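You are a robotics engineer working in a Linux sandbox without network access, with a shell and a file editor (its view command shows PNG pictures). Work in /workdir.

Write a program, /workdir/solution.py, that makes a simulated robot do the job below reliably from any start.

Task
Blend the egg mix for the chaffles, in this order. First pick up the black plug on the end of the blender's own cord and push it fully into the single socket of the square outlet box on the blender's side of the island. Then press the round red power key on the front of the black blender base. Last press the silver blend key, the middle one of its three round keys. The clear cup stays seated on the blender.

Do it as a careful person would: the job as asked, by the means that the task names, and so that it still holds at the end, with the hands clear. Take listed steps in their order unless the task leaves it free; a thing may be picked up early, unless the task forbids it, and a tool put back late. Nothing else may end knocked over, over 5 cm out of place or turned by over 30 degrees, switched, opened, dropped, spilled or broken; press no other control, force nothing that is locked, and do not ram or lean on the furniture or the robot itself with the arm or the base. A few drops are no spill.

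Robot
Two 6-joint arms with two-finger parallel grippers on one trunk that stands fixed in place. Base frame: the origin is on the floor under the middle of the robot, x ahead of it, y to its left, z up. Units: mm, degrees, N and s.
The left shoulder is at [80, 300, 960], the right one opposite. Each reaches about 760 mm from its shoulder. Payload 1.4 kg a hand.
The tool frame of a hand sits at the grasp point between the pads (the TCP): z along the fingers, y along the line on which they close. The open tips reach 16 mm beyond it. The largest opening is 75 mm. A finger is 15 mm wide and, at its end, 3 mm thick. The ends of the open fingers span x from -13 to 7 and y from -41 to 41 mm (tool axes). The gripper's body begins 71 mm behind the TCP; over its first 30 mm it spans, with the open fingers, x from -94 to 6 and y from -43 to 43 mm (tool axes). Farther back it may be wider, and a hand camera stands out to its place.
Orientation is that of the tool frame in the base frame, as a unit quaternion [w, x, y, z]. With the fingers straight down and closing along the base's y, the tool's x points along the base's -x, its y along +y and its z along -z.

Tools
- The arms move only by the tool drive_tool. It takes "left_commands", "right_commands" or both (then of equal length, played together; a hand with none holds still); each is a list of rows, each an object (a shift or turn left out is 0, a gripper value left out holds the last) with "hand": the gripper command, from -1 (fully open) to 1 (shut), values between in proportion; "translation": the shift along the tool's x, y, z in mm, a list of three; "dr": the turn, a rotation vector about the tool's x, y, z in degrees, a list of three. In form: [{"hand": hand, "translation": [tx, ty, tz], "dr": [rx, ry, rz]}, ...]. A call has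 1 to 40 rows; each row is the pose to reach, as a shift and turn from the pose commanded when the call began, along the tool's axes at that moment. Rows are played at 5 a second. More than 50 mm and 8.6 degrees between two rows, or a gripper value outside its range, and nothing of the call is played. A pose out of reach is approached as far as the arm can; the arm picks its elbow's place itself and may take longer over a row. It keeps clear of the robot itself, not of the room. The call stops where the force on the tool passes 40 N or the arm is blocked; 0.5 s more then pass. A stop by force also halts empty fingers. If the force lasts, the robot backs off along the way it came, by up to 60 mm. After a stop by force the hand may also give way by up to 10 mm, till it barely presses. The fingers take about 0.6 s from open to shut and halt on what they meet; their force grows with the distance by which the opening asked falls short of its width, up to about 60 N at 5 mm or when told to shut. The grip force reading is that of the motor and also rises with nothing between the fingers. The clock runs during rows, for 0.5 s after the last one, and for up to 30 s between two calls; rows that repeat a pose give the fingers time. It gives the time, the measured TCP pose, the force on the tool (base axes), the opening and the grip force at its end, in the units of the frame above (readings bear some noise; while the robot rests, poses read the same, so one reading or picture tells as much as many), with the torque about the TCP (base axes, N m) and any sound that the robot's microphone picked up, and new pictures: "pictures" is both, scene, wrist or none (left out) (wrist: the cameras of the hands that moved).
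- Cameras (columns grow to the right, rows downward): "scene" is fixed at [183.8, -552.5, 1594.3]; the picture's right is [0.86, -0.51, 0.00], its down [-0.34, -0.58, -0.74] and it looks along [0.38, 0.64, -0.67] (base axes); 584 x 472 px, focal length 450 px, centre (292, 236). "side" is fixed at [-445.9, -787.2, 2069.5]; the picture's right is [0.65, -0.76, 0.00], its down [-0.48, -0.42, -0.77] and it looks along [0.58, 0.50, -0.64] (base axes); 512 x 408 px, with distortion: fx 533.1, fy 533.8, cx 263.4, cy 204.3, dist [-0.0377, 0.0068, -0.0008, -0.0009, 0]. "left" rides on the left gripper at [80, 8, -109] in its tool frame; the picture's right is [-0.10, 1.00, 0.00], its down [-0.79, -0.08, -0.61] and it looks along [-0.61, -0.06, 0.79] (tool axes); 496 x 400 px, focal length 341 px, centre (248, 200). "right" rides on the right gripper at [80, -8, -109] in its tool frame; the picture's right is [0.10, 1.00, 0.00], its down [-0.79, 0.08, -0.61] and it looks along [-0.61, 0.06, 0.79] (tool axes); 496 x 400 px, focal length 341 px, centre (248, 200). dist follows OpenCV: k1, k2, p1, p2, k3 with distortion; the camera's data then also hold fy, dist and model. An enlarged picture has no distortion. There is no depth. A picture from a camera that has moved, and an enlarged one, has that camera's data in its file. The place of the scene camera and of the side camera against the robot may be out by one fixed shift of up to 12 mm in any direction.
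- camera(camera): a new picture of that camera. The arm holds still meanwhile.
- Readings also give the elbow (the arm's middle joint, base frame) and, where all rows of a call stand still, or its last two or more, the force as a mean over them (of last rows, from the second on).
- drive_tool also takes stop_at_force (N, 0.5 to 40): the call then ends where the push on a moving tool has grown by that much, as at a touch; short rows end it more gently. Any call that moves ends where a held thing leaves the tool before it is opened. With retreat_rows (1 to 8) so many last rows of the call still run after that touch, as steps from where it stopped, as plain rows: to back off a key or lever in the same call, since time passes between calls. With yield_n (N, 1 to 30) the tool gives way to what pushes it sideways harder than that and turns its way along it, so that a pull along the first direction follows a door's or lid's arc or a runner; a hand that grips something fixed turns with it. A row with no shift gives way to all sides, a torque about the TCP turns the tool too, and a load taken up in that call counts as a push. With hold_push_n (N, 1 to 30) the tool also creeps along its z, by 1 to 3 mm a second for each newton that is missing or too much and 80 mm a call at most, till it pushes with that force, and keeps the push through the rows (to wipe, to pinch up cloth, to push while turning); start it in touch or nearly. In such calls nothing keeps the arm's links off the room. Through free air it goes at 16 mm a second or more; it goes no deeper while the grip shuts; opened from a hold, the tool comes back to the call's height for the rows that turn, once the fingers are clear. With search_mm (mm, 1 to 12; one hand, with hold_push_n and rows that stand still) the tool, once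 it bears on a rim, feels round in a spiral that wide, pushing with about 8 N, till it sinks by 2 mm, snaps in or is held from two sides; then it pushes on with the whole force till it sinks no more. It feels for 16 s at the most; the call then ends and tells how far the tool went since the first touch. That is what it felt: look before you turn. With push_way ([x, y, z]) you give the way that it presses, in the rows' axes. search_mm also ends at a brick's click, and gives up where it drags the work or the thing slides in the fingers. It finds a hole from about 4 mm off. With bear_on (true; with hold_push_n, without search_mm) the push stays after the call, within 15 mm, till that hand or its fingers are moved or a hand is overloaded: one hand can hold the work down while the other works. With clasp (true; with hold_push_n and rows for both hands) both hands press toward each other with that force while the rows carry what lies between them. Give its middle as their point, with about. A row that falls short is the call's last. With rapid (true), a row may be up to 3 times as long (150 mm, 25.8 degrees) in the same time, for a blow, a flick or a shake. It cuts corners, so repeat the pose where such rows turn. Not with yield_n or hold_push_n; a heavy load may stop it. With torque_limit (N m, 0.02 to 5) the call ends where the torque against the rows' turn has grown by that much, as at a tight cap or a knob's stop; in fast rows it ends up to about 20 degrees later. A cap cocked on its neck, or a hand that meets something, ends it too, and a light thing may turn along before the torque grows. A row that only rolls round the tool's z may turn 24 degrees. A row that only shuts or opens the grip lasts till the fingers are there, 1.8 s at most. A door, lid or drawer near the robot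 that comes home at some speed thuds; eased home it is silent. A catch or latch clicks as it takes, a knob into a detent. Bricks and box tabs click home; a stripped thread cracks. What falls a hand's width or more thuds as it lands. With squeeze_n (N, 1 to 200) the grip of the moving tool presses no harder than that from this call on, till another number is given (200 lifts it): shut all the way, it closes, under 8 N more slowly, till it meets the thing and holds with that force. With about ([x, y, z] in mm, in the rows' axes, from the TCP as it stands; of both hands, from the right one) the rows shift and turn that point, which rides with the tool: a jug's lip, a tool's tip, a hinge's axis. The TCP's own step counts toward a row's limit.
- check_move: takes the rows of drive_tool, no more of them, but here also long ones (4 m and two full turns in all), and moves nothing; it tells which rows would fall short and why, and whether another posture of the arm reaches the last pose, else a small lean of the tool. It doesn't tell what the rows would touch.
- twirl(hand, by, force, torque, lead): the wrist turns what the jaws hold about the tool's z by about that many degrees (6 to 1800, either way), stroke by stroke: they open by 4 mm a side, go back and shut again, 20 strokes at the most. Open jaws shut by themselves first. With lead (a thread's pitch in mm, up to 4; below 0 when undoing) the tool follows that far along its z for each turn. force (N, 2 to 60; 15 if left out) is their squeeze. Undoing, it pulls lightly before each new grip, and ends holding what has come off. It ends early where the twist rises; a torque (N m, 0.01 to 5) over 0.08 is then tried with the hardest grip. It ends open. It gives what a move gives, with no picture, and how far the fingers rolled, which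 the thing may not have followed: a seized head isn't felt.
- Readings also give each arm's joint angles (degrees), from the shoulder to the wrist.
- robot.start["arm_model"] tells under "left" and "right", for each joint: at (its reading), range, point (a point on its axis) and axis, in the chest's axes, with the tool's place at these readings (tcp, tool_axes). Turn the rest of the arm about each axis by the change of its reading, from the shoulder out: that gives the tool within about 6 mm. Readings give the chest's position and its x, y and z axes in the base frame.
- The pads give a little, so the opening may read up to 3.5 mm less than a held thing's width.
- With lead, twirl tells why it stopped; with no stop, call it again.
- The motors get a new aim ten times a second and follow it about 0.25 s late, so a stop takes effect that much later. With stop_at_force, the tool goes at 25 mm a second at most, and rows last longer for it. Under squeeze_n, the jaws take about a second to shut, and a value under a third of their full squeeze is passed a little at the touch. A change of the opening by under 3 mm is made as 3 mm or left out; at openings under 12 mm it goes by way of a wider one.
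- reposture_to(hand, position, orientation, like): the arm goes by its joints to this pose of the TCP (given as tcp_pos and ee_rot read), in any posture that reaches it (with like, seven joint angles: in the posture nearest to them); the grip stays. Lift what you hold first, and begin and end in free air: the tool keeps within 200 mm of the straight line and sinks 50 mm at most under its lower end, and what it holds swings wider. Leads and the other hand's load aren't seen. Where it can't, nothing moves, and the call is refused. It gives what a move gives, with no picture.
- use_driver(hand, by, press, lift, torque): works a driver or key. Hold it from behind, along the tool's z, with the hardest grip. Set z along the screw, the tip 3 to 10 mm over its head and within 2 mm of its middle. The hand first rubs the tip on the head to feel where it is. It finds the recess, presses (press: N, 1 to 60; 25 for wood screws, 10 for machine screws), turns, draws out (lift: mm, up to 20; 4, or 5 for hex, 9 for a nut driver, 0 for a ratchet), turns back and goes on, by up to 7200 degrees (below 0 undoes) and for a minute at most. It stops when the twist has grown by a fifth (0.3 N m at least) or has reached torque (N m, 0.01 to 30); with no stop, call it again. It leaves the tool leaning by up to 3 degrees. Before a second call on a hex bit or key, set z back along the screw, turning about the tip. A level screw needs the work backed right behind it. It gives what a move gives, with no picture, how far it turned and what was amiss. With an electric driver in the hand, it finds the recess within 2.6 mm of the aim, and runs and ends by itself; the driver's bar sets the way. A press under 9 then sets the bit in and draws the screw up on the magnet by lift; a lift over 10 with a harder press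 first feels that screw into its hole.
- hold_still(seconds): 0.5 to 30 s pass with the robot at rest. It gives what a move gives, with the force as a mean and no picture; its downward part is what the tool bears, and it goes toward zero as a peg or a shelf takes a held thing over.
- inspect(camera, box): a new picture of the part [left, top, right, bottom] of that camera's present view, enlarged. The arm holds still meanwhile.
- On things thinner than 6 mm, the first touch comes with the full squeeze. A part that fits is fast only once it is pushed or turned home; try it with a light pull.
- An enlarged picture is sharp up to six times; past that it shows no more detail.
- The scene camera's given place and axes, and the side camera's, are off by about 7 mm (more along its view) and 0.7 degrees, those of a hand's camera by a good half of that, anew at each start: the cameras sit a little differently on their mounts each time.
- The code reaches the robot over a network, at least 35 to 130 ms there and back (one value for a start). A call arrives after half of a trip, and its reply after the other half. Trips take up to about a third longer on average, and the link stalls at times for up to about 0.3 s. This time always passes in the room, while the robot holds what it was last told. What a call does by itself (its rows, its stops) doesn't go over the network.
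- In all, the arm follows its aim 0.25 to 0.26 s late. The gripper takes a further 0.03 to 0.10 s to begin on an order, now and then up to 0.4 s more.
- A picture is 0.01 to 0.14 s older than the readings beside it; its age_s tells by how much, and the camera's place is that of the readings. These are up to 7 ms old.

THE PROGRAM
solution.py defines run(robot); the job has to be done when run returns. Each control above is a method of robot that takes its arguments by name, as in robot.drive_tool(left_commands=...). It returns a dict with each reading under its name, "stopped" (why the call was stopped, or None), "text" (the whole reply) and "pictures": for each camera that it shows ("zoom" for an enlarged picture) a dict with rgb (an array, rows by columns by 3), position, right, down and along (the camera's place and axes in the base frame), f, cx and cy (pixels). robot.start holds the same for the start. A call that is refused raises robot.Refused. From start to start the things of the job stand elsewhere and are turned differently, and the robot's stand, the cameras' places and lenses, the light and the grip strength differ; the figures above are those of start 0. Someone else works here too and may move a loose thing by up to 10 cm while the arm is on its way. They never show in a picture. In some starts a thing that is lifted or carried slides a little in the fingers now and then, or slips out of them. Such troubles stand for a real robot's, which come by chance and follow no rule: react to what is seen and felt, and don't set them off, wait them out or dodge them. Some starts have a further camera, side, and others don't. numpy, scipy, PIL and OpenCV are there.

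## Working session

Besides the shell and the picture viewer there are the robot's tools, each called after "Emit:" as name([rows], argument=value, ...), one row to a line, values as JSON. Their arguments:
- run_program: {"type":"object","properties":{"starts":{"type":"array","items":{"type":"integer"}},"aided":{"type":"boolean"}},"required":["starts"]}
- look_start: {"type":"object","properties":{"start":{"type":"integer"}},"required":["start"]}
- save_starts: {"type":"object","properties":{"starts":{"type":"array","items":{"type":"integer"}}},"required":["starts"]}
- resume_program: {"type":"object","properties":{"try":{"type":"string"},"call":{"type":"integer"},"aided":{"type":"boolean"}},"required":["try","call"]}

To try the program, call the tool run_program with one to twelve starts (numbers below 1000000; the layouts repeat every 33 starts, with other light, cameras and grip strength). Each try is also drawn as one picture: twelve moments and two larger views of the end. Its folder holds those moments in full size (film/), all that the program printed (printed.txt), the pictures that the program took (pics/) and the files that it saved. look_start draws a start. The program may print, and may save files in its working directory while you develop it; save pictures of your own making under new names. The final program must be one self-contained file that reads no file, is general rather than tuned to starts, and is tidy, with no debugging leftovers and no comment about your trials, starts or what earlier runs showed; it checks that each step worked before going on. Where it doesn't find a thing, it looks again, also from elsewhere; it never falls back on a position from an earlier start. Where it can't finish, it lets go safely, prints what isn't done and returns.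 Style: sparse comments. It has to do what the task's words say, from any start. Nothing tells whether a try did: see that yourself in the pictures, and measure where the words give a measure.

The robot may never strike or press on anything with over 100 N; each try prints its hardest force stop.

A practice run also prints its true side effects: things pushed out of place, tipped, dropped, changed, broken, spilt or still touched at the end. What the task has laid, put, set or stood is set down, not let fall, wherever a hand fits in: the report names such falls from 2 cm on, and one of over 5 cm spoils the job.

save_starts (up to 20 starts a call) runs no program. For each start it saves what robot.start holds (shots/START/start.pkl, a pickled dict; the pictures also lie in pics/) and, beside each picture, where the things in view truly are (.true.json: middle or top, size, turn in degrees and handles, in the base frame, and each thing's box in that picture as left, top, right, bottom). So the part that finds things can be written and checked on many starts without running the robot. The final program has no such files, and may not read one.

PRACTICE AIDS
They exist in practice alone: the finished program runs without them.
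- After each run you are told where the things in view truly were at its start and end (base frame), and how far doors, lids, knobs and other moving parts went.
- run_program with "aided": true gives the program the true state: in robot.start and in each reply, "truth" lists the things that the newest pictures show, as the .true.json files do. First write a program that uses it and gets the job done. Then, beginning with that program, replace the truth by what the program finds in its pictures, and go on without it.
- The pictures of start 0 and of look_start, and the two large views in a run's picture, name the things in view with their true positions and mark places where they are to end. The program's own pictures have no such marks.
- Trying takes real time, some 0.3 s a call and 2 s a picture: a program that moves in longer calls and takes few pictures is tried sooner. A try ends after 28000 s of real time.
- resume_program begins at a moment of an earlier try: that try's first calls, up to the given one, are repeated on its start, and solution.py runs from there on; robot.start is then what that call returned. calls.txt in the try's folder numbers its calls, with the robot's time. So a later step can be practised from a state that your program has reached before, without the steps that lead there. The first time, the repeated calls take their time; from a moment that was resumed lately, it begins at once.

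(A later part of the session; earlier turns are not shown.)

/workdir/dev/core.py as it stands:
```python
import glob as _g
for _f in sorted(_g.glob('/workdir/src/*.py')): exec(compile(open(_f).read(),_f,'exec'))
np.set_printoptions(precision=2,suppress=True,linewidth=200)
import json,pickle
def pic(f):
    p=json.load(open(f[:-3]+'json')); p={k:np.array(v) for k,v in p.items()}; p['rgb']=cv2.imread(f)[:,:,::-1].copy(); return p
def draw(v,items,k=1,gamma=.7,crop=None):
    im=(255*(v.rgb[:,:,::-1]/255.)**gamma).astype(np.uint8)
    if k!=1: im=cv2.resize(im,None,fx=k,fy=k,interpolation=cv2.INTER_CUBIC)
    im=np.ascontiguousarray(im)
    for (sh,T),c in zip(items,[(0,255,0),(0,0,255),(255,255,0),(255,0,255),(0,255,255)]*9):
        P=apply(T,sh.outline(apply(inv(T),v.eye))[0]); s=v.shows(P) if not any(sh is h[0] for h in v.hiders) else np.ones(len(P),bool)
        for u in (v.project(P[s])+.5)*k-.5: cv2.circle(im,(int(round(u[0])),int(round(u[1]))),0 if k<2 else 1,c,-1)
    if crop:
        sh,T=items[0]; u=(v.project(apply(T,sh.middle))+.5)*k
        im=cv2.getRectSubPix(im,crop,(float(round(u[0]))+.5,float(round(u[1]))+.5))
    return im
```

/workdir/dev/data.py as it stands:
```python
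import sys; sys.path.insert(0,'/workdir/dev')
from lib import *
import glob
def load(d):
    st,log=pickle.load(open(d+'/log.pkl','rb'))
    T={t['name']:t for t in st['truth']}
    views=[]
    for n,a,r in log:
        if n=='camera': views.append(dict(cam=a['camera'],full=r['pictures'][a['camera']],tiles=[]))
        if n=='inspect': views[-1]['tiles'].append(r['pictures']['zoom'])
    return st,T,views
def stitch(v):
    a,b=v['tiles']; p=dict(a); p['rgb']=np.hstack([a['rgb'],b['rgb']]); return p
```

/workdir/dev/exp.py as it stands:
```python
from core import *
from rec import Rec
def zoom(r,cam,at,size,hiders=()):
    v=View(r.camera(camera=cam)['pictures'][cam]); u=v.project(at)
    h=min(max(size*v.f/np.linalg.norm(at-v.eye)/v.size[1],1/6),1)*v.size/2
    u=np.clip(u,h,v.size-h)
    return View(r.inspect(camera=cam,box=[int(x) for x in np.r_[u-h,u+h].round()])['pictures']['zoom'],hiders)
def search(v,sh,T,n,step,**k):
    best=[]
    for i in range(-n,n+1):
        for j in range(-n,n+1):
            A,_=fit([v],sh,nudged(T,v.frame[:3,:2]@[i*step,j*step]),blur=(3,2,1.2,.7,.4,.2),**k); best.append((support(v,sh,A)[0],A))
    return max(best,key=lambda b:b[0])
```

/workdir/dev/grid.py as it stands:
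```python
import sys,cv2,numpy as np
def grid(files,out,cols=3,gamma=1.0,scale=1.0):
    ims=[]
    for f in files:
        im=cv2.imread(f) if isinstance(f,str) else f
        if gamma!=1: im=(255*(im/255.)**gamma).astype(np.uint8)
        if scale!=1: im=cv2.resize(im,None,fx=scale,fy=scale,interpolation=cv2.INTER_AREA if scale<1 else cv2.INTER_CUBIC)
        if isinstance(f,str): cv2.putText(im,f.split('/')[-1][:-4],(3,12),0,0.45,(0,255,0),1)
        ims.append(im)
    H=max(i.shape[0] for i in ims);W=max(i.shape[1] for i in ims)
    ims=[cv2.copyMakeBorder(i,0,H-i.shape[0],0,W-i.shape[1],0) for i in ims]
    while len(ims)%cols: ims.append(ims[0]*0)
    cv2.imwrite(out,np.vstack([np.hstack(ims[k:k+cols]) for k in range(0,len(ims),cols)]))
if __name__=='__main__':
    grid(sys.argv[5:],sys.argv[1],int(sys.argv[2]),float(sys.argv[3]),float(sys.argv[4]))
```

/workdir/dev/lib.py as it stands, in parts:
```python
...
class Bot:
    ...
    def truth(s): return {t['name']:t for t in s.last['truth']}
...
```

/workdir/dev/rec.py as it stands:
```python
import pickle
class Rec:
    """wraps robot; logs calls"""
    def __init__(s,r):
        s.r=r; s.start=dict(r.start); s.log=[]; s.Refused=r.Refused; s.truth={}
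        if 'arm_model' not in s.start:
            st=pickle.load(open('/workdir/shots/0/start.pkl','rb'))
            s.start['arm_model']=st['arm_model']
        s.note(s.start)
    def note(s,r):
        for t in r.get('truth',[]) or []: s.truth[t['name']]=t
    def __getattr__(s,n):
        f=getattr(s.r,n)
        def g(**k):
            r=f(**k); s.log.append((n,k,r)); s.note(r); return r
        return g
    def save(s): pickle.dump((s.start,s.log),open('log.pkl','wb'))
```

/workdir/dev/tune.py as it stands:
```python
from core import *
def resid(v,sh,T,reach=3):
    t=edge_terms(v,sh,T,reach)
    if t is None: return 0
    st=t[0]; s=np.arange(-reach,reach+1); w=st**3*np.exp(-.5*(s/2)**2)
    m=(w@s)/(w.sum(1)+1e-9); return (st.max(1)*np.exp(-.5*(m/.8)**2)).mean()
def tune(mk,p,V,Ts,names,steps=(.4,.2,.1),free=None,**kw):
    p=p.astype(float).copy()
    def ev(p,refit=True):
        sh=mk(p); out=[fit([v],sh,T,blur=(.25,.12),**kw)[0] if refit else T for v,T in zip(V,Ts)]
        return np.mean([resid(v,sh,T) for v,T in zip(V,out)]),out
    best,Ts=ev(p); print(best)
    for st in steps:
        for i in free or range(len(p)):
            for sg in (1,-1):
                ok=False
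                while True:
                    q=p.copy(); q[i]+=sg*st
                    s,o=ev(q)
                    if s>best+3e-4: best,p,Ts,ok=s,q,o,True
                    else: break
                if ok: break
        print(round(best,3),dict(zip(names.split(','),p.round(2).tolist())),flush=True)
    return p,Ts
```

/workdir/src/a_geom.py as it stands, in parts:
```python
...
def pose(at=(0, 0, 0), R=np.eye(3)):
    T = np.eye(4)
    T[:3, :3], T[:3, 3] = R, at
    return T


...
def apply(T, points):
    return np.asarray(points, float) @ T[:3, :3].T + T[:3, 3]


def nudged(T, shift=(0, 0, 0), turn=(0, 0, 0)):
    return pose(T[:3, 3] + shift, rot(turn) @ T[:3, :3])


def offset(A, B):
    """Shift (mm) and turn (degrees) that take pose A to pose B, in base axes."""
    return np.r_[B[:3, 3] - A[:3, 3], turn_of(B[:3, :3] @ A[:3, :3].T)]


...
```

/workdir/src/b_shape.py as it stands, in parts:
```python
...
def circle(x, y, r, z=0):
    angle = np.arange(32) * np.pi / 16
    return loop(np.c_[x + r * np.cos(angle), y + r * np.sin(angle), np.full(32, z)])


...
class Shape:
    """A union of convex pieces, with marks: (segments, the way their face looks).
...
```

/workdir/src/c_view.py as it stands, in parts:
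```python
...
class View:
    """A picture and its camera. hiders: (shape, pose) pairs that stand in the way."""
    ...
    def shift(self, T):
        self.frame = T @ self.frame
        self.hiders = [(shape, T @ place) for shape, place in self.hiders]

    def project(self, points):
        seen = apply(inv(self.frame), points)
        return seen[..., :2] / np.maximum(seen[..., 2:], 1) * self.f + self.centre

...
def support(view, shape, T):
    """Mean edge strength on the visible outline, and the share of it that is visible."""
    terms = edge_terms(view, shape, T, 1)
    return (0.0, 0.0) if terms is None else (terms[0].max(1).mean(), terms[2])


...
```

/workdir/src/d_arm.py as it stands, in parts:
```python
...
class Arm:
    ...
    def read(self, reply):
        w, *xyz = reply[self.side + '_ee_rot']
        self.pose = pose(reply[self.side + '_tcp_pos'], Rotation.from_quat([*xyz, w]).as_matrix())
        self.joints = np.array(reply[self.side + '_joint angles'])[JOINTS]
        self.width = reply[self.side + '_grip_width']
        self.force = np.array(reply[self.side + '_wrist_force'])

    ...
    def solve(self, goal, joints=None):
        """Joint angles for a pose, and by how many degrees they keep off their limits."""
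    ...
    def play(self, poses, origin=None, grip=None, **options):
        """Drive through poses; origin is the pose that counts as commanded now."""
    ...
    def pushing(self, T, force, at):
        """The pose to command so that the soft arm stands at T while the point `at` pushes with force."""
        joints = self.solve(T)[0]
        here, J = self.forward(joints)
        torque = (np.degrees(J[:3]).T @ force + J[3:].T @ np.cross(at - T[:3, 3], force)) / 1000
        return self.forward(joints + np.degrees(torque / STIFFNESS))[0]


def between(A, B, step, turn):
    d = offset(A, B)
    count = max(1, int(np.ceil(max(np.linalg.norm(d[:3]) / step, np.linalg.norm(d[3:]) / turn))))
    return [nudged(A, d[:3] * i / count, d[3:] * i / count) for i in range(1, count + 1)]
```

View /workdir/view/a.png

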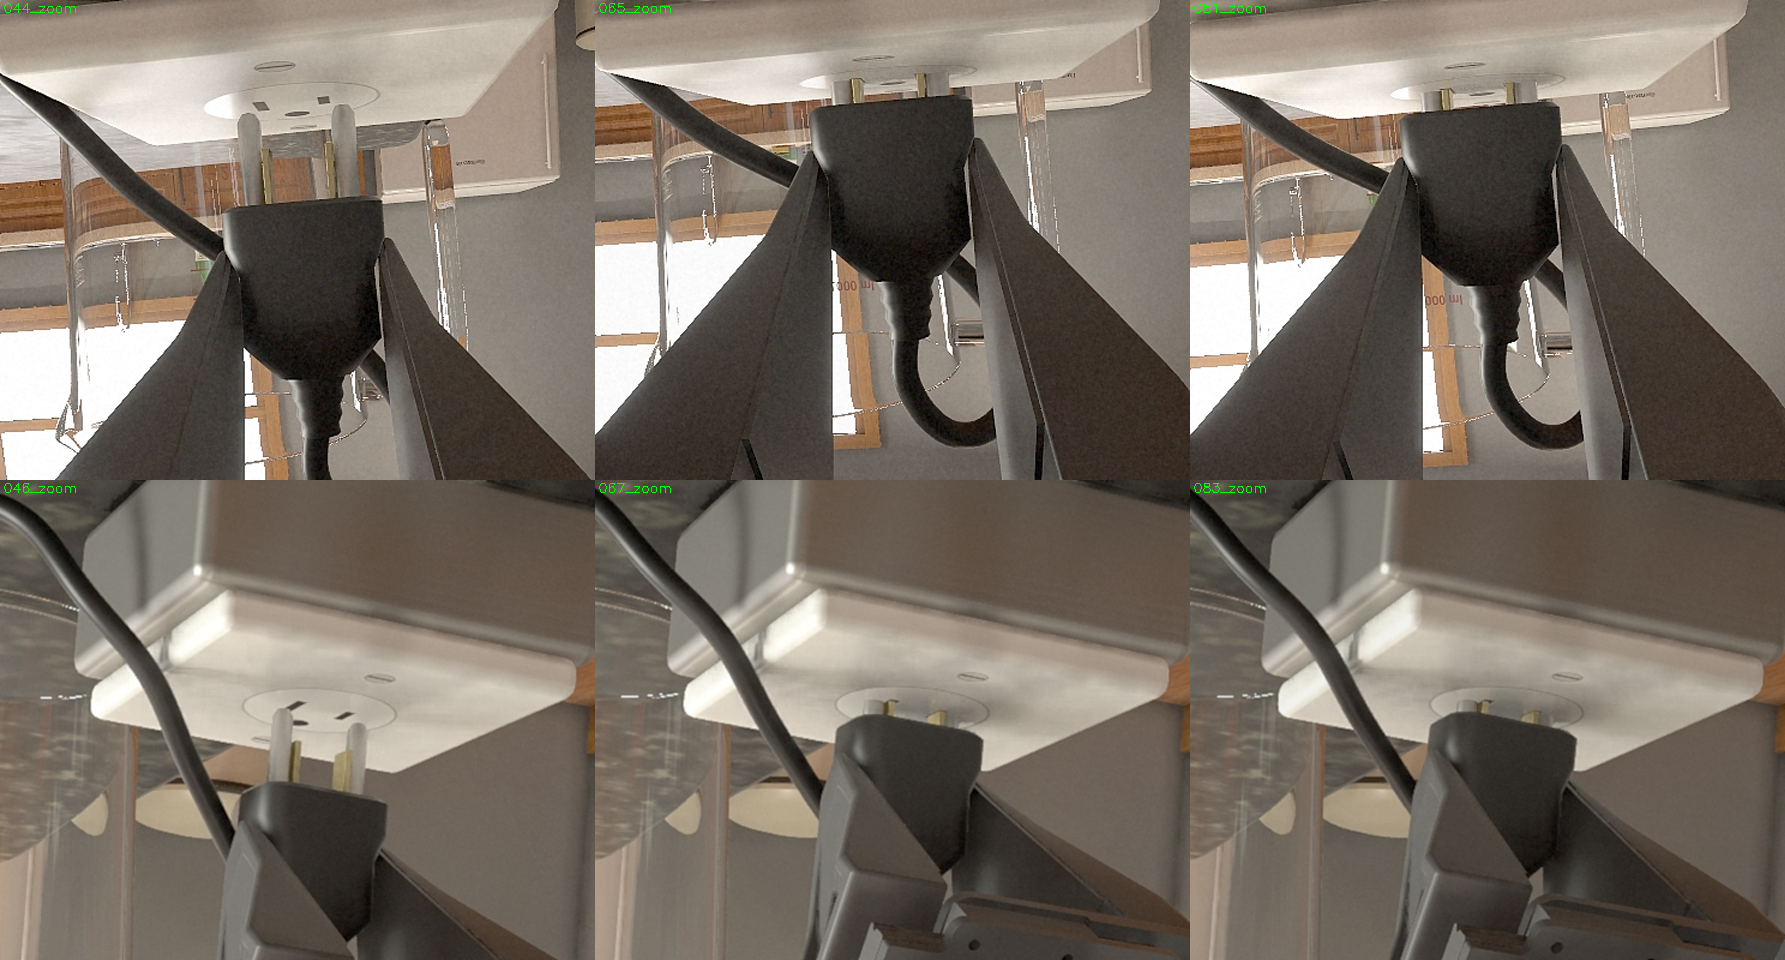

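```bash
cd /workdir; python - <<'E'
import sys; sys.path.insert(0,'dev')
from core import *
st,log=pickle.load(open('runs/010_start1/log.pkl','rb'))
D=[l for l in log if l[0]=='drive_tool']
class R: start=st
L=Arm(R,'left'); aim=L.pose.copy()
for n,a,r in D:
    rows=a['left_commands']; L.read(r)
    P=[aim@pose(x['translation'],rot(x['dr'])) for x in rows]
    extra={k:v for k,v in r.items() if not k.startswith(('left','right','chest')) and k not in('text','truth','pictures')}
    k=5 if r['stopped'] else -1
    print(len(rows),offset(L.pose,P[k]),L.solve(P[k])[0]-L.joints,L.solve(P[k])[1],r.get('left_mean force'),extra)
    aim=L.pose.copy() if r['stopped'] else P[-1]
print(D[-5][2]['text']); print(L.range)
E
```

```text
2 [ 1.7  -0.    8.1  -0.12 -0.78  0.03] [-0.06 -0.26 -1.05  0.55  0.04  0.02] 42.76459340277705 None {'stopped': None, 'clock': 23.8}
8 [ 3.1   2.4  -2.   -0.22  0.42 -0.2 ] [-0.46  0.53 -0.53 -0.16 -0.67 -0.58] 42.76532762929426 None {'stopped': None, 'clock': 26.0}
8 [ 1.71  2.45 -3.69 -0.22  0.6  -0.39] [-0.49  0.47 -0.25 -0.08 -0.74 -0.59] 44.837934879197434 None {'stopped': None, 'clock': 43.2}
8 [ 1.59  2.06 -4.49 -0.02  0.74 -0.37] [-0.4   0.65 -0.16 -0.16 -0.65 -0.72] 45.351766440954435 None {'stopped': None, 'clock': 46.0}
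8 [ 2.24  2.11 -2.59 -0.22  0.81 -0.07] [-0.43  0.87 -1.15  0.88 -0.6  -0.25] 45.50148961283193 None {'stopped': None, 'clock': 48.7}
5 [ -6.7    0.34 -19.09   0.04   4.09  -0.57] [-0.13  1.48  0.06  2.37 -0.93 -0.25] 46.7305225820983 None {'stopped': None, 'clock': 50.9}
4 [-15.84  -1.28 -37.66  -0.39   8.14  -1.49] [-0.23  2.48  0.96  4.28 -2.26 -0.45] 47.95937418337178 None {'stopped': None, 'clock': 52.8}
5 [-30.07  -2.73 -57.1   -0.74  12.8   -2.26] [-0.23  3.35  2.03  6.74 -3.7  -0.55] 49.596965781764055 None {'stopped': None, 'clock': 55.0}
6 [-49.08  -4.88 -84.08  -1.65  19.18  -3.45] [-0.23  5.17  3.34  9.84 -5.75 -0.64] 49.456980179401874 None {'stopped': None, 'clock': 57.4}
6 [ -73.52   -6.96 -114.82   -3.56   27.39   -4.61] [-0.53  7.28  4.46 14.31 -9.19 -0.75] 46.49247129969206 None {'stopped': 'stopped in row 6 (left hand): the arm was blocked; the commanded pose is now the measured one', 'clock': 60.4, 'stops so far': 1, 'stopped in row 6 (left hand)': 'the arm was blocked; the commanded pose is now the measured one'}
6 [-11.02  -1.2  -31.81  -0.27   5.64  -0.59] [-0.04  2.25  0.97  2.54 -1.15  0.39] 46.748634047481204 None {'stopped': None, 'clock': 62.7, 'stops so far': 1}
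6 [-24.79  -2.49 -60.91  -1.5   11.16  -1.08] [-0.27  4.24  2.03  5.21 -3.38  0.95] 49.18468335154682 None {'stopped': None, 'clock': 65.1, 'stops so far': 1}
15 [11.05  2.05 24.33  0.91 -5.61  1.21] [ 0.16 -1.24 -0.14 -4.45  2.27 -0.57] 42.12616867679648 None {'stopped': None, 'clock': 69.2, 'stops so far': 1}
15 [ 2.11  4.17 23.58  1.09 -4.81  2.68] [ 0.43 -0.58 -0.33 -4.54  3.54 -1.27] 35.5619255701647 None {'stopped': None, 'clock': 73.4, 'stops so far': 1}
clock: 60.4
left_tcp_pos: [586.1, 308.6, 981.0]
left_ee_rot: [0.446, -0.337, 0.808, 0.185]
left_wrist_force: [-0.2, -1.3, 1.3]
left_moment: [0.09, 0.06, 0.06]
left_grip_width: 29.6
left_grip_force: 50.0
left_joint angles: [9.5, 29.2, 0.0, 81.1, 27.2, 133.5, 37.1]
left_elbow: [207.2, 275.1, 1190.0]
right_tcp_pos: [479.1, -3.2, 1087.6]
right_ee_rot: [0.373, -0.451, 0.783, 0.208]
right_wrist_force: [-0.3, 0.3, 0.5]
right_moment: [-0.01, 0.02, 0.06]
right_grip_width: 75.0
right_grip_force: 0.1
right_joint angles: [29.9, 24.5, 0.0, 61.4, 47.4, 67.8, -20.3]
right_elbow: [171.9, -236.0, 1200.1]
left joints allow a turn about the tool's z of: [160.0, -80.0]
chest position: [0.2, -0.1, 959.9]
chest axes: [[1.0, 0.0, 0.0001], [0.0, 1.0, 0.0001], [-0.0001, -0.0001, 1.0]]
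stops so far: 1
stopped in row 6 (left hand): the arm was blocked; the commanded pose is now the measured one
[[-148.  173.]
 [ -88.  118.]
 [   2.  175.]
 [ -88.   88.]
 [   2.  178.]
 [-118.  118.]]
```

```bash
cd /workdir; grep -n drive runs/010_start1/calls.txt | tr '\n' ';'
cat >> dev/exp.py <<'E'
class Seer:
    def __init__(s,r,S): s.r=r; s.S=S; s.reg=None; s.grip=None
    def __call__(s,L,tag=''):
        S=s.S; v=zoom(s.r,'left',S[:3,3]+Z*25,95); B=(3,2,1.2,.7,.4,.2); sc=0
        if s.reg is not None: T=fit([v],SOCKET,s.reg,trust=(10,3),blur=B)[0]; sc=support(v,SOCKET,T)[0]
        if sc<.5: sc,T=search(v,SOCKET,S,2,4,trust=(10,3))
        s.reg=T; v.shift(S@inv(T)); H=S@inv(T)@L.pose
        if s.grip is None: _,P=search(v,PLUG,pose(H[:3,3]-Z*17,S[:3,:3]),2,3,trust=(10,6))
        else: P=fit([v],PLUG,H@s.grip,trust=(10,6),blur=B)[0]
        s.grip=inv(H)@P; t=s.r.truth['blender plug']
        print(tag,f's{sc:.2f} p{support(v,PLUG,P)[0]:.2f}',offset(S,P),'true',np.array(t['centre'])-S[:3,3]-Z*14.5,t['yaw'],t['tilt'])
        return P
def extra(r): return {k:v for k,v in r.items() if not k.startswith(('left','right','chest','stopped in','stops so','clock')) and k not in('text','truth','pictures') and v}
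E
cat > solution.py <<'E'
import sys; sys.path.insert(0,'/workdir/dev')
from exp import *
def run(robot):
    r=Rec(robot); L=Arm(r,'left')
    S=pose([589,313,959],rot(Z*-45)); see=Seer(r,S)
    P=see(L); aim=L.pose.copy(); base=aim.copy(); tip=apply(P,-Z*19); T0=L.pose.copy()
    goal=L.pushing(nudged(base,-Z*14),-Z*8,tip-Z*14)
    L.play(between(aim,goal,8,1.5)+[goal],aim); aim=goal; see(L)
    for top in (22,26,30,36):
        Fs=list(np.linspace(8,top,6))+[top]*2+list(np.linspace(top,2,4))
        rows=[L.pushing(nudged(base,-Z*18),-Z*F,tip-Z*18) for F in Fs]
        rep=L.play(rows,aim); aim=rows[-1]
        print('F',top,offset(T0,L.pose),L.force,extra(rep)); see(L,'   ')
        if rep['stopped']: aim=L.pose.copy()
    r.save()
E
```

```text
1:1 2.0 s drive_tool;2:2 4.0 s drive_tool;3:3 6.7 s drive_tool;4:4 7.7 s drive_tool;5:5 9.4 s drive_tool;6:6 10.3 s drive_tool;7:7 11.9 s drive_tool;8:8 14.3 s drive_tool;9:9 16.6 s drive_tool;10:10 19.6 s drive_tool;12:12 20.8 s drive_tool;14:14 21.8 s drive_tool;16:16 22.8 s drive_tool;18:18 23.8 s drive_tool;19:19 26.0 s drive_tool;24:24 43.2 s drive_tool;29:29 46.0 s drive_tool;34:34 48.7 s drive_tool;39:39 50.9 s drive_tool;44:44 52.8 s drive_tool;49:49 55.0 s drive_tool;54:54 57.4 s drive_tool;59:59 60.4 s drive_tool;64:64 62.7 s drive_tool;69:69 65.1 s drive_tool;74:74 69.2 s drive_tool;79:79 73.4 s drive_tool;
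```

Emit:
resume_program(try="010_start1", call=34, aided=true)

```text
start 1: the program crashed; ended at 55 s after 6 calls; force stops 0; side effects: blender plug is still touched; blender cord is still touched; picture: runs/011_start1/film.png
truly, at the start (base frame, mm): blender plug middle [625.0, 89.0, 947.0], turned -90.0 degrees; socket middle [589.0, 313.0, 948.0], turned 135.0 degrees; power key middle [620.0, -86.0, 1016.0], slid to -0.0 (shut 0.0, open 2.0); blend key middle [647.0, -110.0, 1016.0], slid to -0.0 (shut 0.0, open 2.0); blender cord middle [667.0, 132.0, 937.0]; measuring jug middle [712.0, 387.0, 986.0], turned 135.0 degrees; pulse key middle [674.0, -134.0, 1016.0], slid to -0.0 (shut 0.0, open 2.0); blender base middle [704.0, -38.0, 1020.0], turned 139.0 degrees
truly, at the end (base frame, mm): blender plug middle [589.0, 314.0, 980.0], turned -45.0 degrees; socket middle [589.0, 313.0, 948.0], turned 135.0 degrees; power key middle [620.0, -86.0, 1016.0], slid to -0.0 (shut 0.0, open 2.0); blend key middle [647.0, -110.0, 1016.0], slid to -0.0 (shut 0.0, open 2.0); blender cord middle [645.0, 204.0, 948.0]; measuring jug middle [712.0, 387.0, 986.0], turned 135.0 degrees; pulse key middle [674.0, -134.0, 1016.0], slid to -0.0 (shut 0.0, open 2.0); blender lid middle [721.0, -25.0, 1107.0], turned 139.0 degrees; blender base middle [704.0, -38.0, 1020.0], turned 139.0 degrees; blender cup middle [721.0, -25.0, 1195.0], turned 139.0 degrees
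truly, parts that move: power key slides from 0 (shut) to 2 (open) mm: -0 at the start, -0 to -0 on the way, -0 at the end; blend key slides from 0 (shut) to 2 (open) mm: -0 at the start, -0 to -0 on the way, -0 at the end; pulse key slides from 0 (shut) to 2 (open) mm: -0 at the start, -0 to -0 on the way, -0 at the end
 s0.74 p0.84 [-0.56  0.18 20.35  0.48 -0.56 -1.01] true [-1.   0.  20.5] -46.0 0
 s0.86 p0.67 [ 0.32  0.82  6.26 -0.34 -0.24 -1.85] true [0.  1.  6.5] -45.0 0
Traceback (most recent call last):
  File "solution.py", line 12, in run
    rep=L.play(rows,aim); aim=rows[-1]
  File "/workdir/src/d_arm.py", line 55, in play
    reply = self.robot.drive_tool(**{self.side + '_commands': rows}, **options)
  File "/workdir/dev/rec.py", line 15, in g
    r=f(**k); s.log.append((n,k,r)); s.note(r); return r
Refused: row 10 steps farther than a row can; nothing moved
```

```bash
cd /workdir; sed -i 's/np.linspace(8,top,6))+\[top\]\*2+list(np.linspace(top,2,4))/np.linspace(4,top,10))+[top]*2+list(np.linspace(top,2,9))/' solution.py; grep Fs= solution.py
```

```text
        Fs=list(np.linspace(4,top,10))+[top]*2+list(np.linspace(top,2,9))
```

Emit:
resume_program(try="010_start1", call=34, aided=true)

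```text
start 1: the program ran to its end; ended at 71 s after 17 calls; force stops 1, the hardest at 40 N; side effects: blender plug is still touched; blender cord is still touched; picture: runs/012_start1/film.png
truly, at the start (base frame, mm): blender plug middle [625.0, 89.0, 947.0], turned -90.0 degrees; socket middle [589.0, 313.0, 948.0], turned 135.0 degrees; power key middle [620.0, -86.0, 1016.0], slid to -0.0 (shut 0.0, open 2.0); blend key middle [647.0, -110.0, 1016.0], slid to -0.0 (shut 0.0, open 2.0); blender cord middle [667.0, 132.0, 937.0]; measuring jug middle [712.0, 387.0, 986.0], turned 135.0 degrees; pulse key middle [674.0, -134.0, 1016.0], slid to -0.0 (shut 0.0, open 2.0); blender base middle [704.0, -38.0, 1020.0], turned 139.0 degrees
truly, at the end (base frame, mm): blender plug middle [589.0, 313.0, 974.0], turned -45.0 degrees; socket middle [589.0, 313.0, 948.0], turned 135.0 degrees; power key middle [620.0, -86.0, 1016.0], slid to -0.0 (shut 0.0, open 2.0); blend key middle [647.0, -110.0, 1016.0], slid to -0.0 (shut 0.0, open 2.0); blender cord middle [646.0, 202.0, 947.0]; measuring jug middle [712.0, 387.0, 986.0], turned 135.0 degrees; pulse key middle [674.0, -134.0, 1016.0], slid to -0.0 (shut 0.0, open 2.0); blender lid middle [721.0, -25.0, 1107.0], turned 139.0 degrees; blender base middle [704.0, -38.0, 1020.0], turned 139.0 degrees; blender cup middle [721.0, -25.0, 1195.0], turned 139.0 degrees
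truly, parts that move: power key slides from 0 (shut) to 2 (open) mm: -0 at the start, -0 to -0 on the way, -0 at the end; blend key slides from 0 (shut) to 2 (open) mm: -0 at the start, -0 to -0 on the way, -0 at the end; pulse key slides from 0 (shut) to 2 (open) mm: -0 at the start, -0 to -0 on the way, -0 at the end
 s0.74 p0.84 [-0.55  0.18 20.35  0.47 -0.54 -1.01] true [-1.   0.  20.5] -46.0 0
 s0.86 p0.67 [ 0.53  0.94  6.36 -0.03 -0.57 -1.45] true [0.  1.  6.5] -45.0 0
F 22 [  0.4   -0.1  -17.     0.29  -0.21   0.37] [-2.5  0.2  2.7] {}
    s0.86 p0.66 [-0.44 -0.02  3.77 -1.29  0.74 -2.96] true [0.  0.  4.5] -45.0 0
F 26 [  0.7   -0.1  -21.1    0.35   0.03   0.61] [-1.9 -0.3  1.7] {'stopped': 'stopped in row 12 (left hand): the force on the tool passed its limit at 40 N (the readings are from after the stop); the commanded pose is now the measured one', 'heard': 'snap'}
    s0.50 p0.65 [-1.99  0.03 -0.1  -0.24 -2.69  1.88] true [0.  0.  0.5] -45.0 0
F 30 [  0.3   -0.2  -21.3   -0.11   0.01  -0.09] [-0.2 -0.2  1.7] {}
    s0.64 p0.64 [ 0.75  1.39 -0.03 -0.91  0.01 -3.42] true [0.  0.  0.5] -45.0 0
F 36 [  0.3   -1.   -21.4    1.11  -0.71   0.29] [-5.3  1.5  2. ] {'stopped': 'stopped in row 11 (left hand): the arm was blocked; the commanded pose is now the measured one'}
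    s0.67 p0.63 [ 0.68  0.83  0.33  0.75 -1.22 -3.05] true [0.  0.  0.5] -45.0 1
```

```bash
cd /workdir; ls runs/005_start1/pics | grep png | tr '\n' ' '; python dev/grid.py view/a.png 3 0.8 1.2 shots/0/pics/*left.png shots/5/pics/*left.png shots/13/pics/*right.png runs/005_start1/pics/0{13,15,17}_zoom.png
```

```text
000_left.png 000_right.png 000_scene.png 000_side.png 006_left.png 007_zoom.png 010_left.png 011_zoom.png 012_scene.png 013_zoom.png 014_side.png 015_zoom.png 017_left.png 018_zoom.png 020_left.png 021_zoom.png 024_left.png 025_zoom.png 027_right.png 028_zoom.png 030_right.png 031_zoom.png 034_right.png 035_zoom.png [ WARN:0@0.258] global loadsave.cpp:275 findDecoder imread_('runs/005_start1/pics/017_zoom.png'): can't open/read file: check file path/integrity
Traceback (most recent call last):
  File "/workdir/dev/grid.py", line 15, in <module>
    grid(sys.argv[5:],sys.argv[1],int(sys.argv[2]),float(sys.argv[3]),float(sys.argv[4]))
    ~~~~^^^^^^^^^^^^^^^^^^^^^^^^^^^^^^^^^^^^^^^^^^^^^^^^^^^^^^^^^^^^^^^^^^^^^^^^^^^^^^^^^
  File "/workdir/dev/grid.py", line 6, in grid
    if gamma!=1: im=(255*(im/255.)**gamma).astype(np.uint8)
                          ~~^~~~~
TypeError: unsupported operand type(s) for /: 'NoneType' and 'float'
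```

View /workdir/view/a.png

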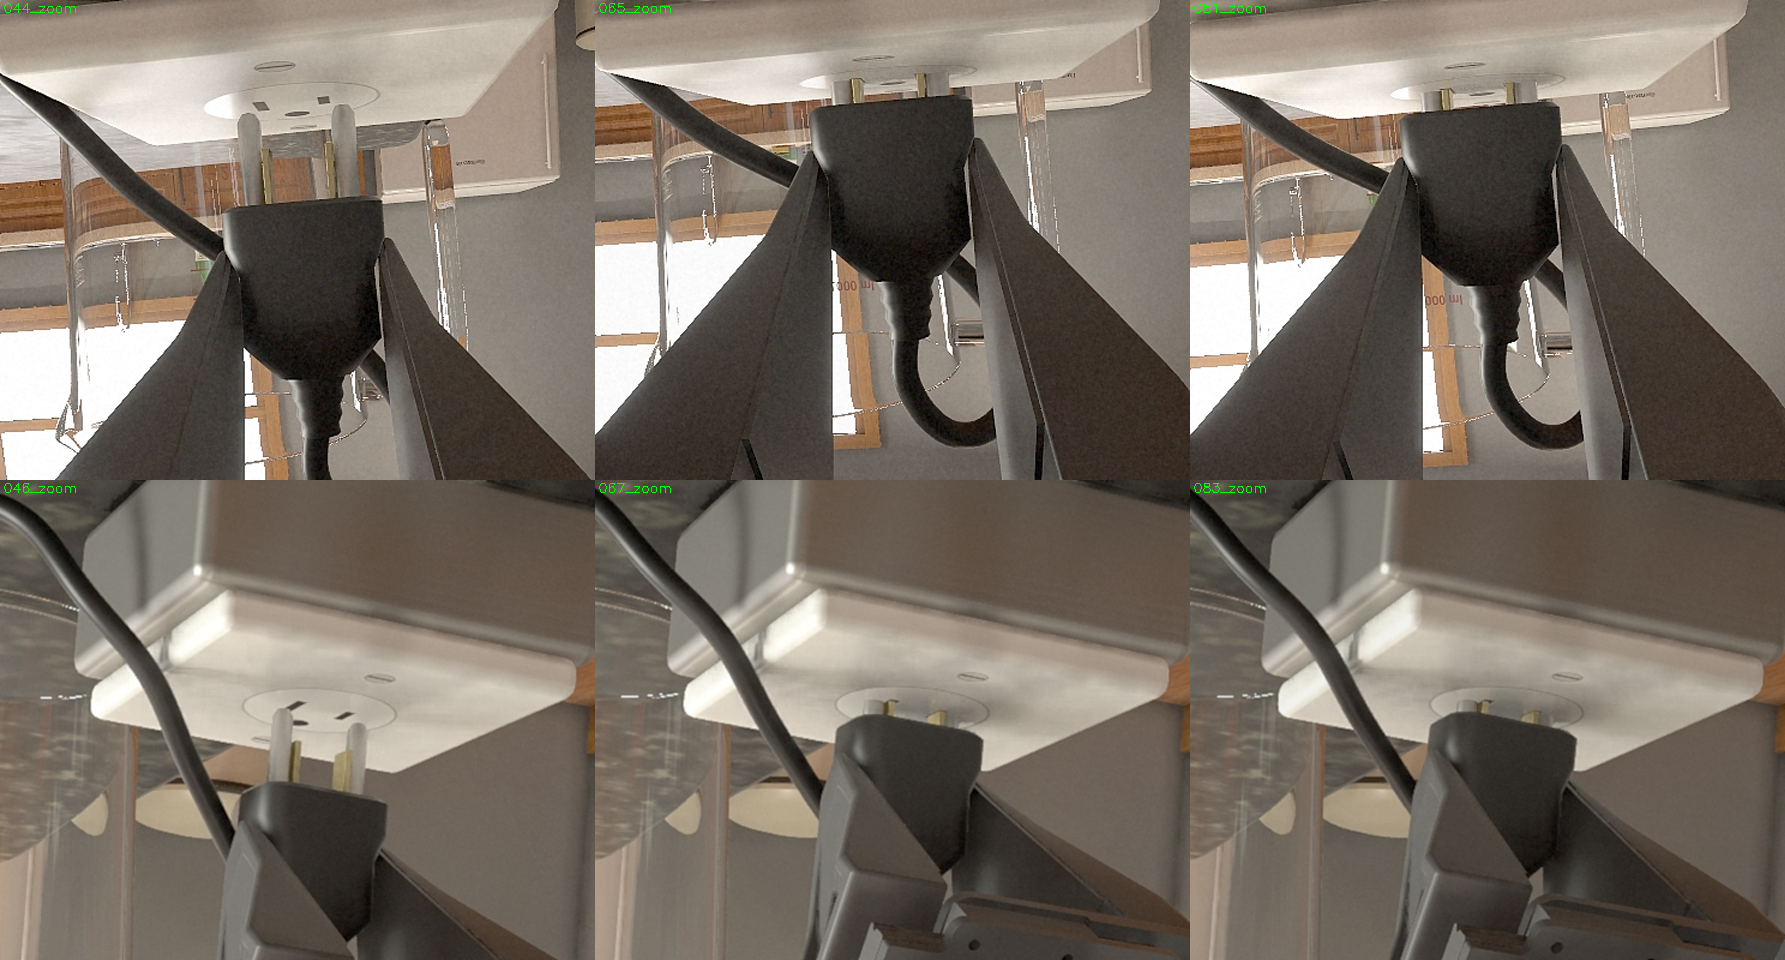

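```bash
cd /workdir; python dev/grid.py view/b.png 3 0.8 1.0 shots/0/pics/*left.png shots/13/pics/*right.png runs/005_start1/pics/0{28,31,35}_zoom.png runs/005_start1/pics/034_right.png
```

```text
(no output)
```

View /workdir/view/b.png

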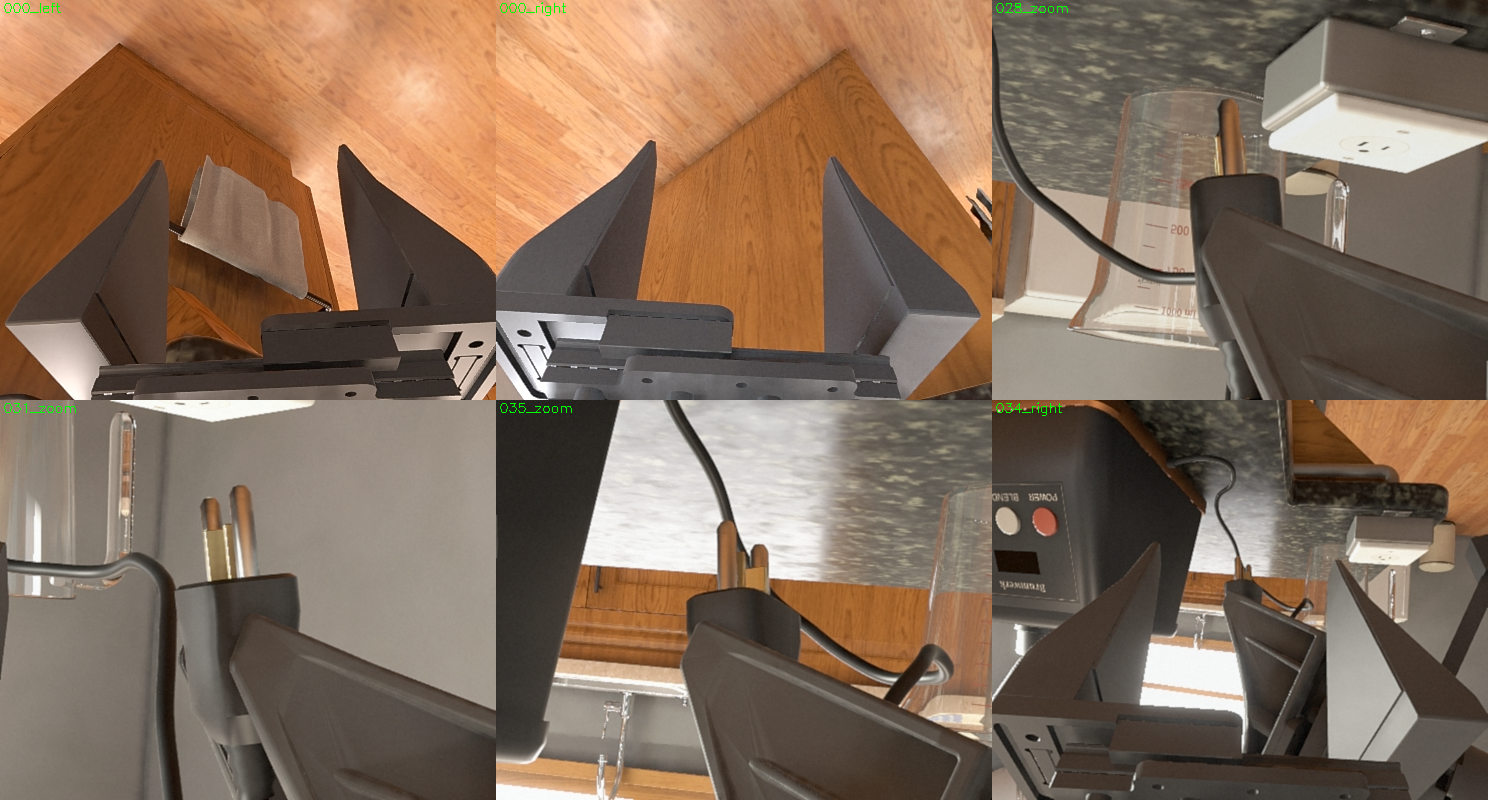

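```bash
cd /workdir; python - <<'E'
import sys; sys.path.insert(0,'dev')
from core import *
from grid import grid
acc={}
for side in('left','right'):
  for n in range(0,40):
    try: st=pickle.load(open(f'shots/{n}/start.pkl','rb'))
    except: continue
    class R: start=st
    a=Arm(R,side); v=View(st['pictures'][side]); v.shift(inv(a.pose))
    if n<3: print(side,v.frame[:3].T.ravel(),v.f,a.width)
    im=v.rgb.astype(np.float32); grey=(((im[...,0]-im[...,2])/(im[...,0]+im[...,2]+10))<.22).astype(np.float32)
    for s in(-1,1):
        g=np.stack(np.meshgrid(np.arange(-80,30,.2),np.arange(30,-70,-.2)),-1)
        P=np.dstack([g[...,1],np.full(g.shape[:2],37.5*s),g[...,0]])
        acc.setdefault(('side',s),[]).append(cv2.remap(im,v.project(P).astype(np.float32),None,1))
        g=np.stack(np.meshgrid(np.arange(-80,30,.2),np.arange(-20,60,.2)),-1)
        P=np.dstack([np.full(g.shape[:2],6),(37.5+g[...,1])*s,g[...,0]])
        acc.setdefault(('top',s),[]).append(cv2.remap(im,v.project(P).astype(np.float32),None,1))
ims=[]
for k in sorted(acc):
    im=np.ascontiguousarray(np.median(acc[k],0).astype(np.uint8)[:,:,::-1])
    for z in range(-80,30,10): cv2.line(im,((z+80)*5,0),((z+80)*5,999),(0,120,0)); cv2.putText(im,str(z),((z+80)*5,12),0,.4,(0,255,0))
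    for t in range(0,100,10): cv2.line(im,(0,t*5),(999,t*5),(0,120,0)); cv2.putText(im,str(30-t if k[0]=='side' else t-20),(0,t*5+12),0,.4,(0,255,0))
    ims.append(im)
grid(ims,'view/a.png',2,gamma=.7)
E
```

```text
left [  -0.1     1.      0.     -0.79   -0.08   -0.61   -0.61   -0.06    0.79   79.73    8.16 -109.44] 340.8 75.0
left [  -0.1     1.      0.     -0.79   -0.07   -0.61   -0.61   -0.06    0.79   80.2     8.74 -109.35] 340.8 75.0
left [  -0.1     1.      0.     -0.79   -0.08   -0.61   -0.61   -0.06    0.79   79.29    7.76 -109.29] 340.8 75.1
right [   0.1     1.      0.     -0.79    0.08   -0.61   -0.61    0.06    0.79   80.66   -7.94 -109.89] 340.8 75.0
right [   0.1     1.      0.     -0.79    0.08   -0.61   -0.61    0.06    0.79   79.64   -8.1  -110.38] 340.8 75.0
right [   0.1     1.      0.     -0.79    0.08   -0.61   -0.61    0.06    0.79   80.7    -7.71 -110.24] 340.8 75.1
```

View /workdir/view/a.png

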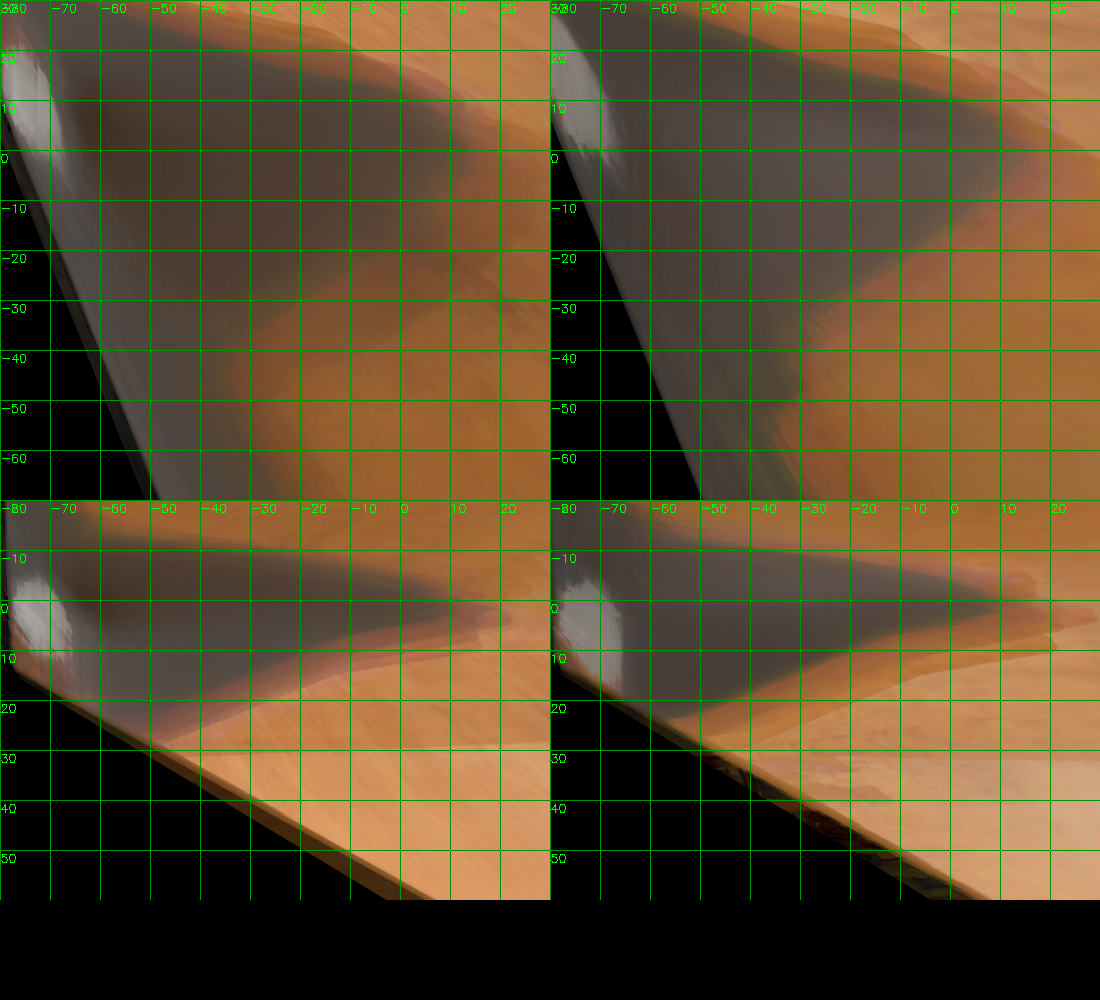

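```bash
cd /workdir; cat > dev/fingfit.py <<'E'
import sys; sys.path.insert(0,'/workdir/dev')
from tune import *
from grid import grid
def mk(p,width=75):
    z0,xa0,xb0,t0,z1,xa1,xb1,t1,xa2,xb2,t2=p
    S=[(z0,xa0,xb0,t0),(z1,xa1,xb1,t1),(-55,xa2,xb2,t2)]
    P=[]
    for s in(-1,1):
        R=[[(x,s*(width/2+y),z) for x,y in((xa,0),(xa,t0),(xb,t),(xb,0))] for z,xa,xb,t in S]
        P+=[np.vstack(R[:2]),np.vstack(R[1:])]
    return Shape(P,step=1.,floor=-40,contrast=.003)
p0=np.array([15.5,-3.5,4.5,2,-17,-25,7,7.5,-52,9,24])
if __name__=='__main__':
    V=[];Ts=[];sh=mk(p0)
    for n in range(0,21):
      for side in('left','right'):
        st=pickle.load(open(f'shots/{n}/start.pkl','rb'))
        class R: start=st
        a=Arm(R,side); v=View(st['pictures'][side]); v.shift(inv(a.pose))
        best=[]
        for i in(-5,0,5):
            for j in(-5,0,5):
                T=fit([v],sh,pose(v.frame[:3,:2]@[i,j]),trust=(4,.4),blur=(3,2,1.2,.7,.4,.2))[0]; best.append((support(v,sh,T)[0],T))
        s,T=max(best,key=lambda b:b[0]); V.append(v); Ts.append(T)
    def rep():
        D=np.array([offset(np.eye(4),T) for T in Ts]); print(np.array([support(v,sh,T)[0] for v,T in zip(V,Ts)])); print(D.mean(0),D.std(0)); print(D[::2].mean(0),D[1::2].mean(0))
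    rep()
    p,_=tune(mk,p0,V[:12],Ts[:12],'z0,xa0,xb0,t0,z1,xa1,xb1,t1,xa2,xb2,t2',steps=(1,.4),free=range(1,11),trust=(4,.2))
    sh=mk(p); Ts=[fit([v],sh,pose(T[:3,3]),trust=(4,.4))[0] for v,T in zip(V,Ts)]; rep()
    grid([draw(v,[(sh,T)],k=1)[120:340] for v,T in list(zip(V,Ts))[:9]],'view/a.png',3)
E
time python dev/fingfit.py
```

```text
[0.93 0.95 0.9  0.92 0.93 0.95 0.93 0.94 0.93 0.94 0.92 0.95 0.94 0.95 0.93 0.96 0.9  0.96 0.93 0.96 0.93 0.95 0.93 0.93 0.94 0.95 0.92 0.93 0.9  0.94 0.94 0.95 0.94 0.94 0.93 0.95 0.93 0.93 0.93
 0.94 0.93 0.96]
[-0.14 -0.32  2.68 -0.11  1.63  0.09] [3.37 2.4  4.63 0.24 0.18 0.12]
[-0.02 -0.36  3.9  -0.23  1.63  0.04] [-0.25 -0.29  1.47  0.02  1.64  0.15]
0.6834252585763047
0.801 {'z0': 15.5, 'xa0': -2.5, 'xb0': 5.5, 't0': 2.0, 'z1': -15.0, 'xa1': -25.0, 'xb1': 7.0, 't1': 7.5, 'xa2': -47.0, 'xb2': 9.0, 't2': 24.0}
0.813 {'z0': 15.5, 'xa0': -3.3, 'xb0': 5.5, 't0': 2.0, 'z1': -14.6, 'xa1': -25.0, 'xb1': 7.0, 't1': 7.5, 'xa2': -47.0, 'xb2': 9.0, 't2': 24.0}
[0.94 0.97 0.9  0.95 0.94 0.96 0.94 0.94 0.94 0.96 0.92 0.96 0.94 0.96 0.94 0.97 0.91 0.96 0.94 0.97 0.94 0.97 0.95 0.95 0.95 0.96 0.93 0.95 0.9  0.96 0.94 0.95 0.95 0.97 0.94 0.96 0.95 0.95 0.94
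 0.95 0.94 0.97]
[-0.59 -0.33  1.75 -0.09  1.49  0.07] [3.38 2.44 4.65 0.22 0.19 0.18]
[-0.49 -0.43  2.98 -0.17  1.43 -0.05] [-0.68 -0.23  0.53  0.    1.55  0.19]
real	0m30.057s
user	0m26.889s
sys	0m0.405s
```

View /workdir/view/a.png

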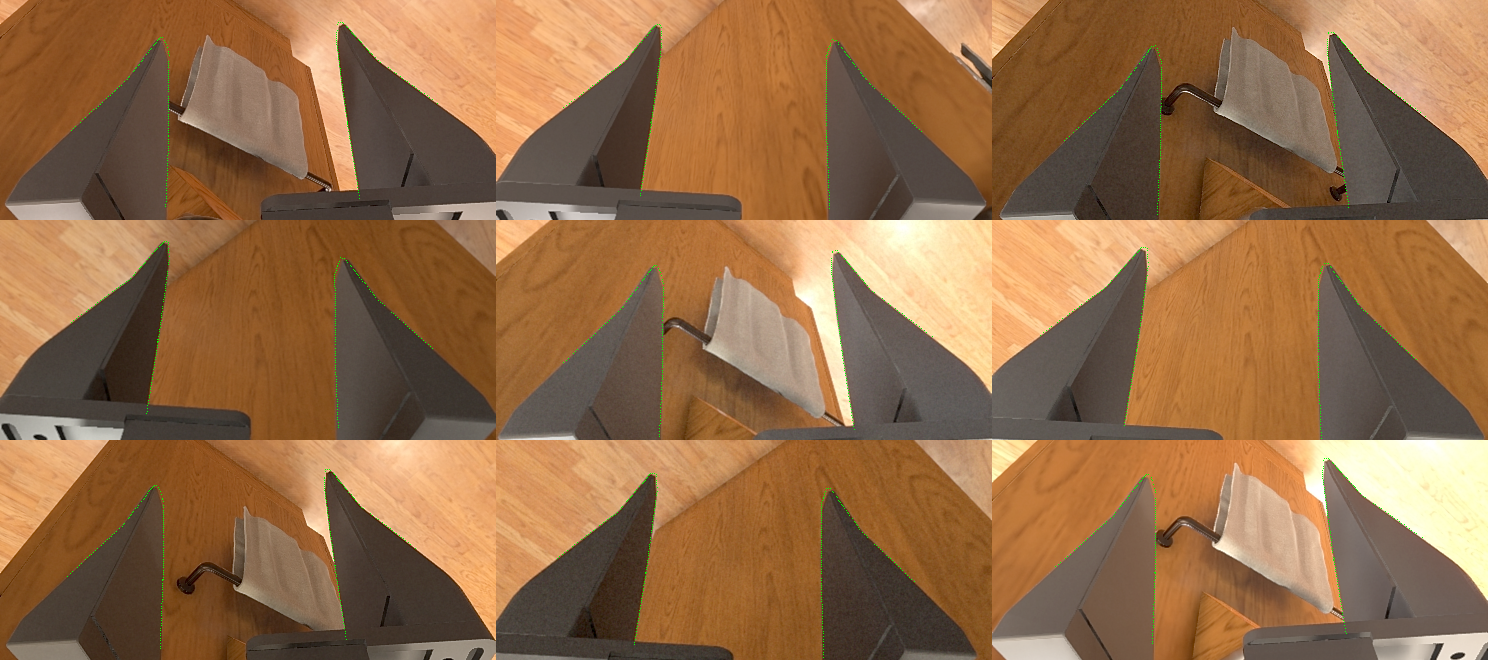

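```bash
cd /workdir; python - <<'E'
import sys; sys.path.insert(0,'dev')
from core import *
from data import load,stitch
from grid import grid
ims=[]
for n in (0,3,9,15,18,27):
    st,T,V=load(f'runs/008_start{n}')
    row=[]
    for i in (2,3):
        v=View(stitch(V[i])); im=(255*(v.rgb[:,:,::-1]/255.)**.7).astype(np.uint8).copy()
        u=v.project(T['blender plug']['centre']); cv2.circle(im,(int(u[0]),int(u[1])),75,(0,255,0)); ims.append(im)
grid(ims,'view/a.png',2,scale=.8)
E
```

```text
(no output)
```

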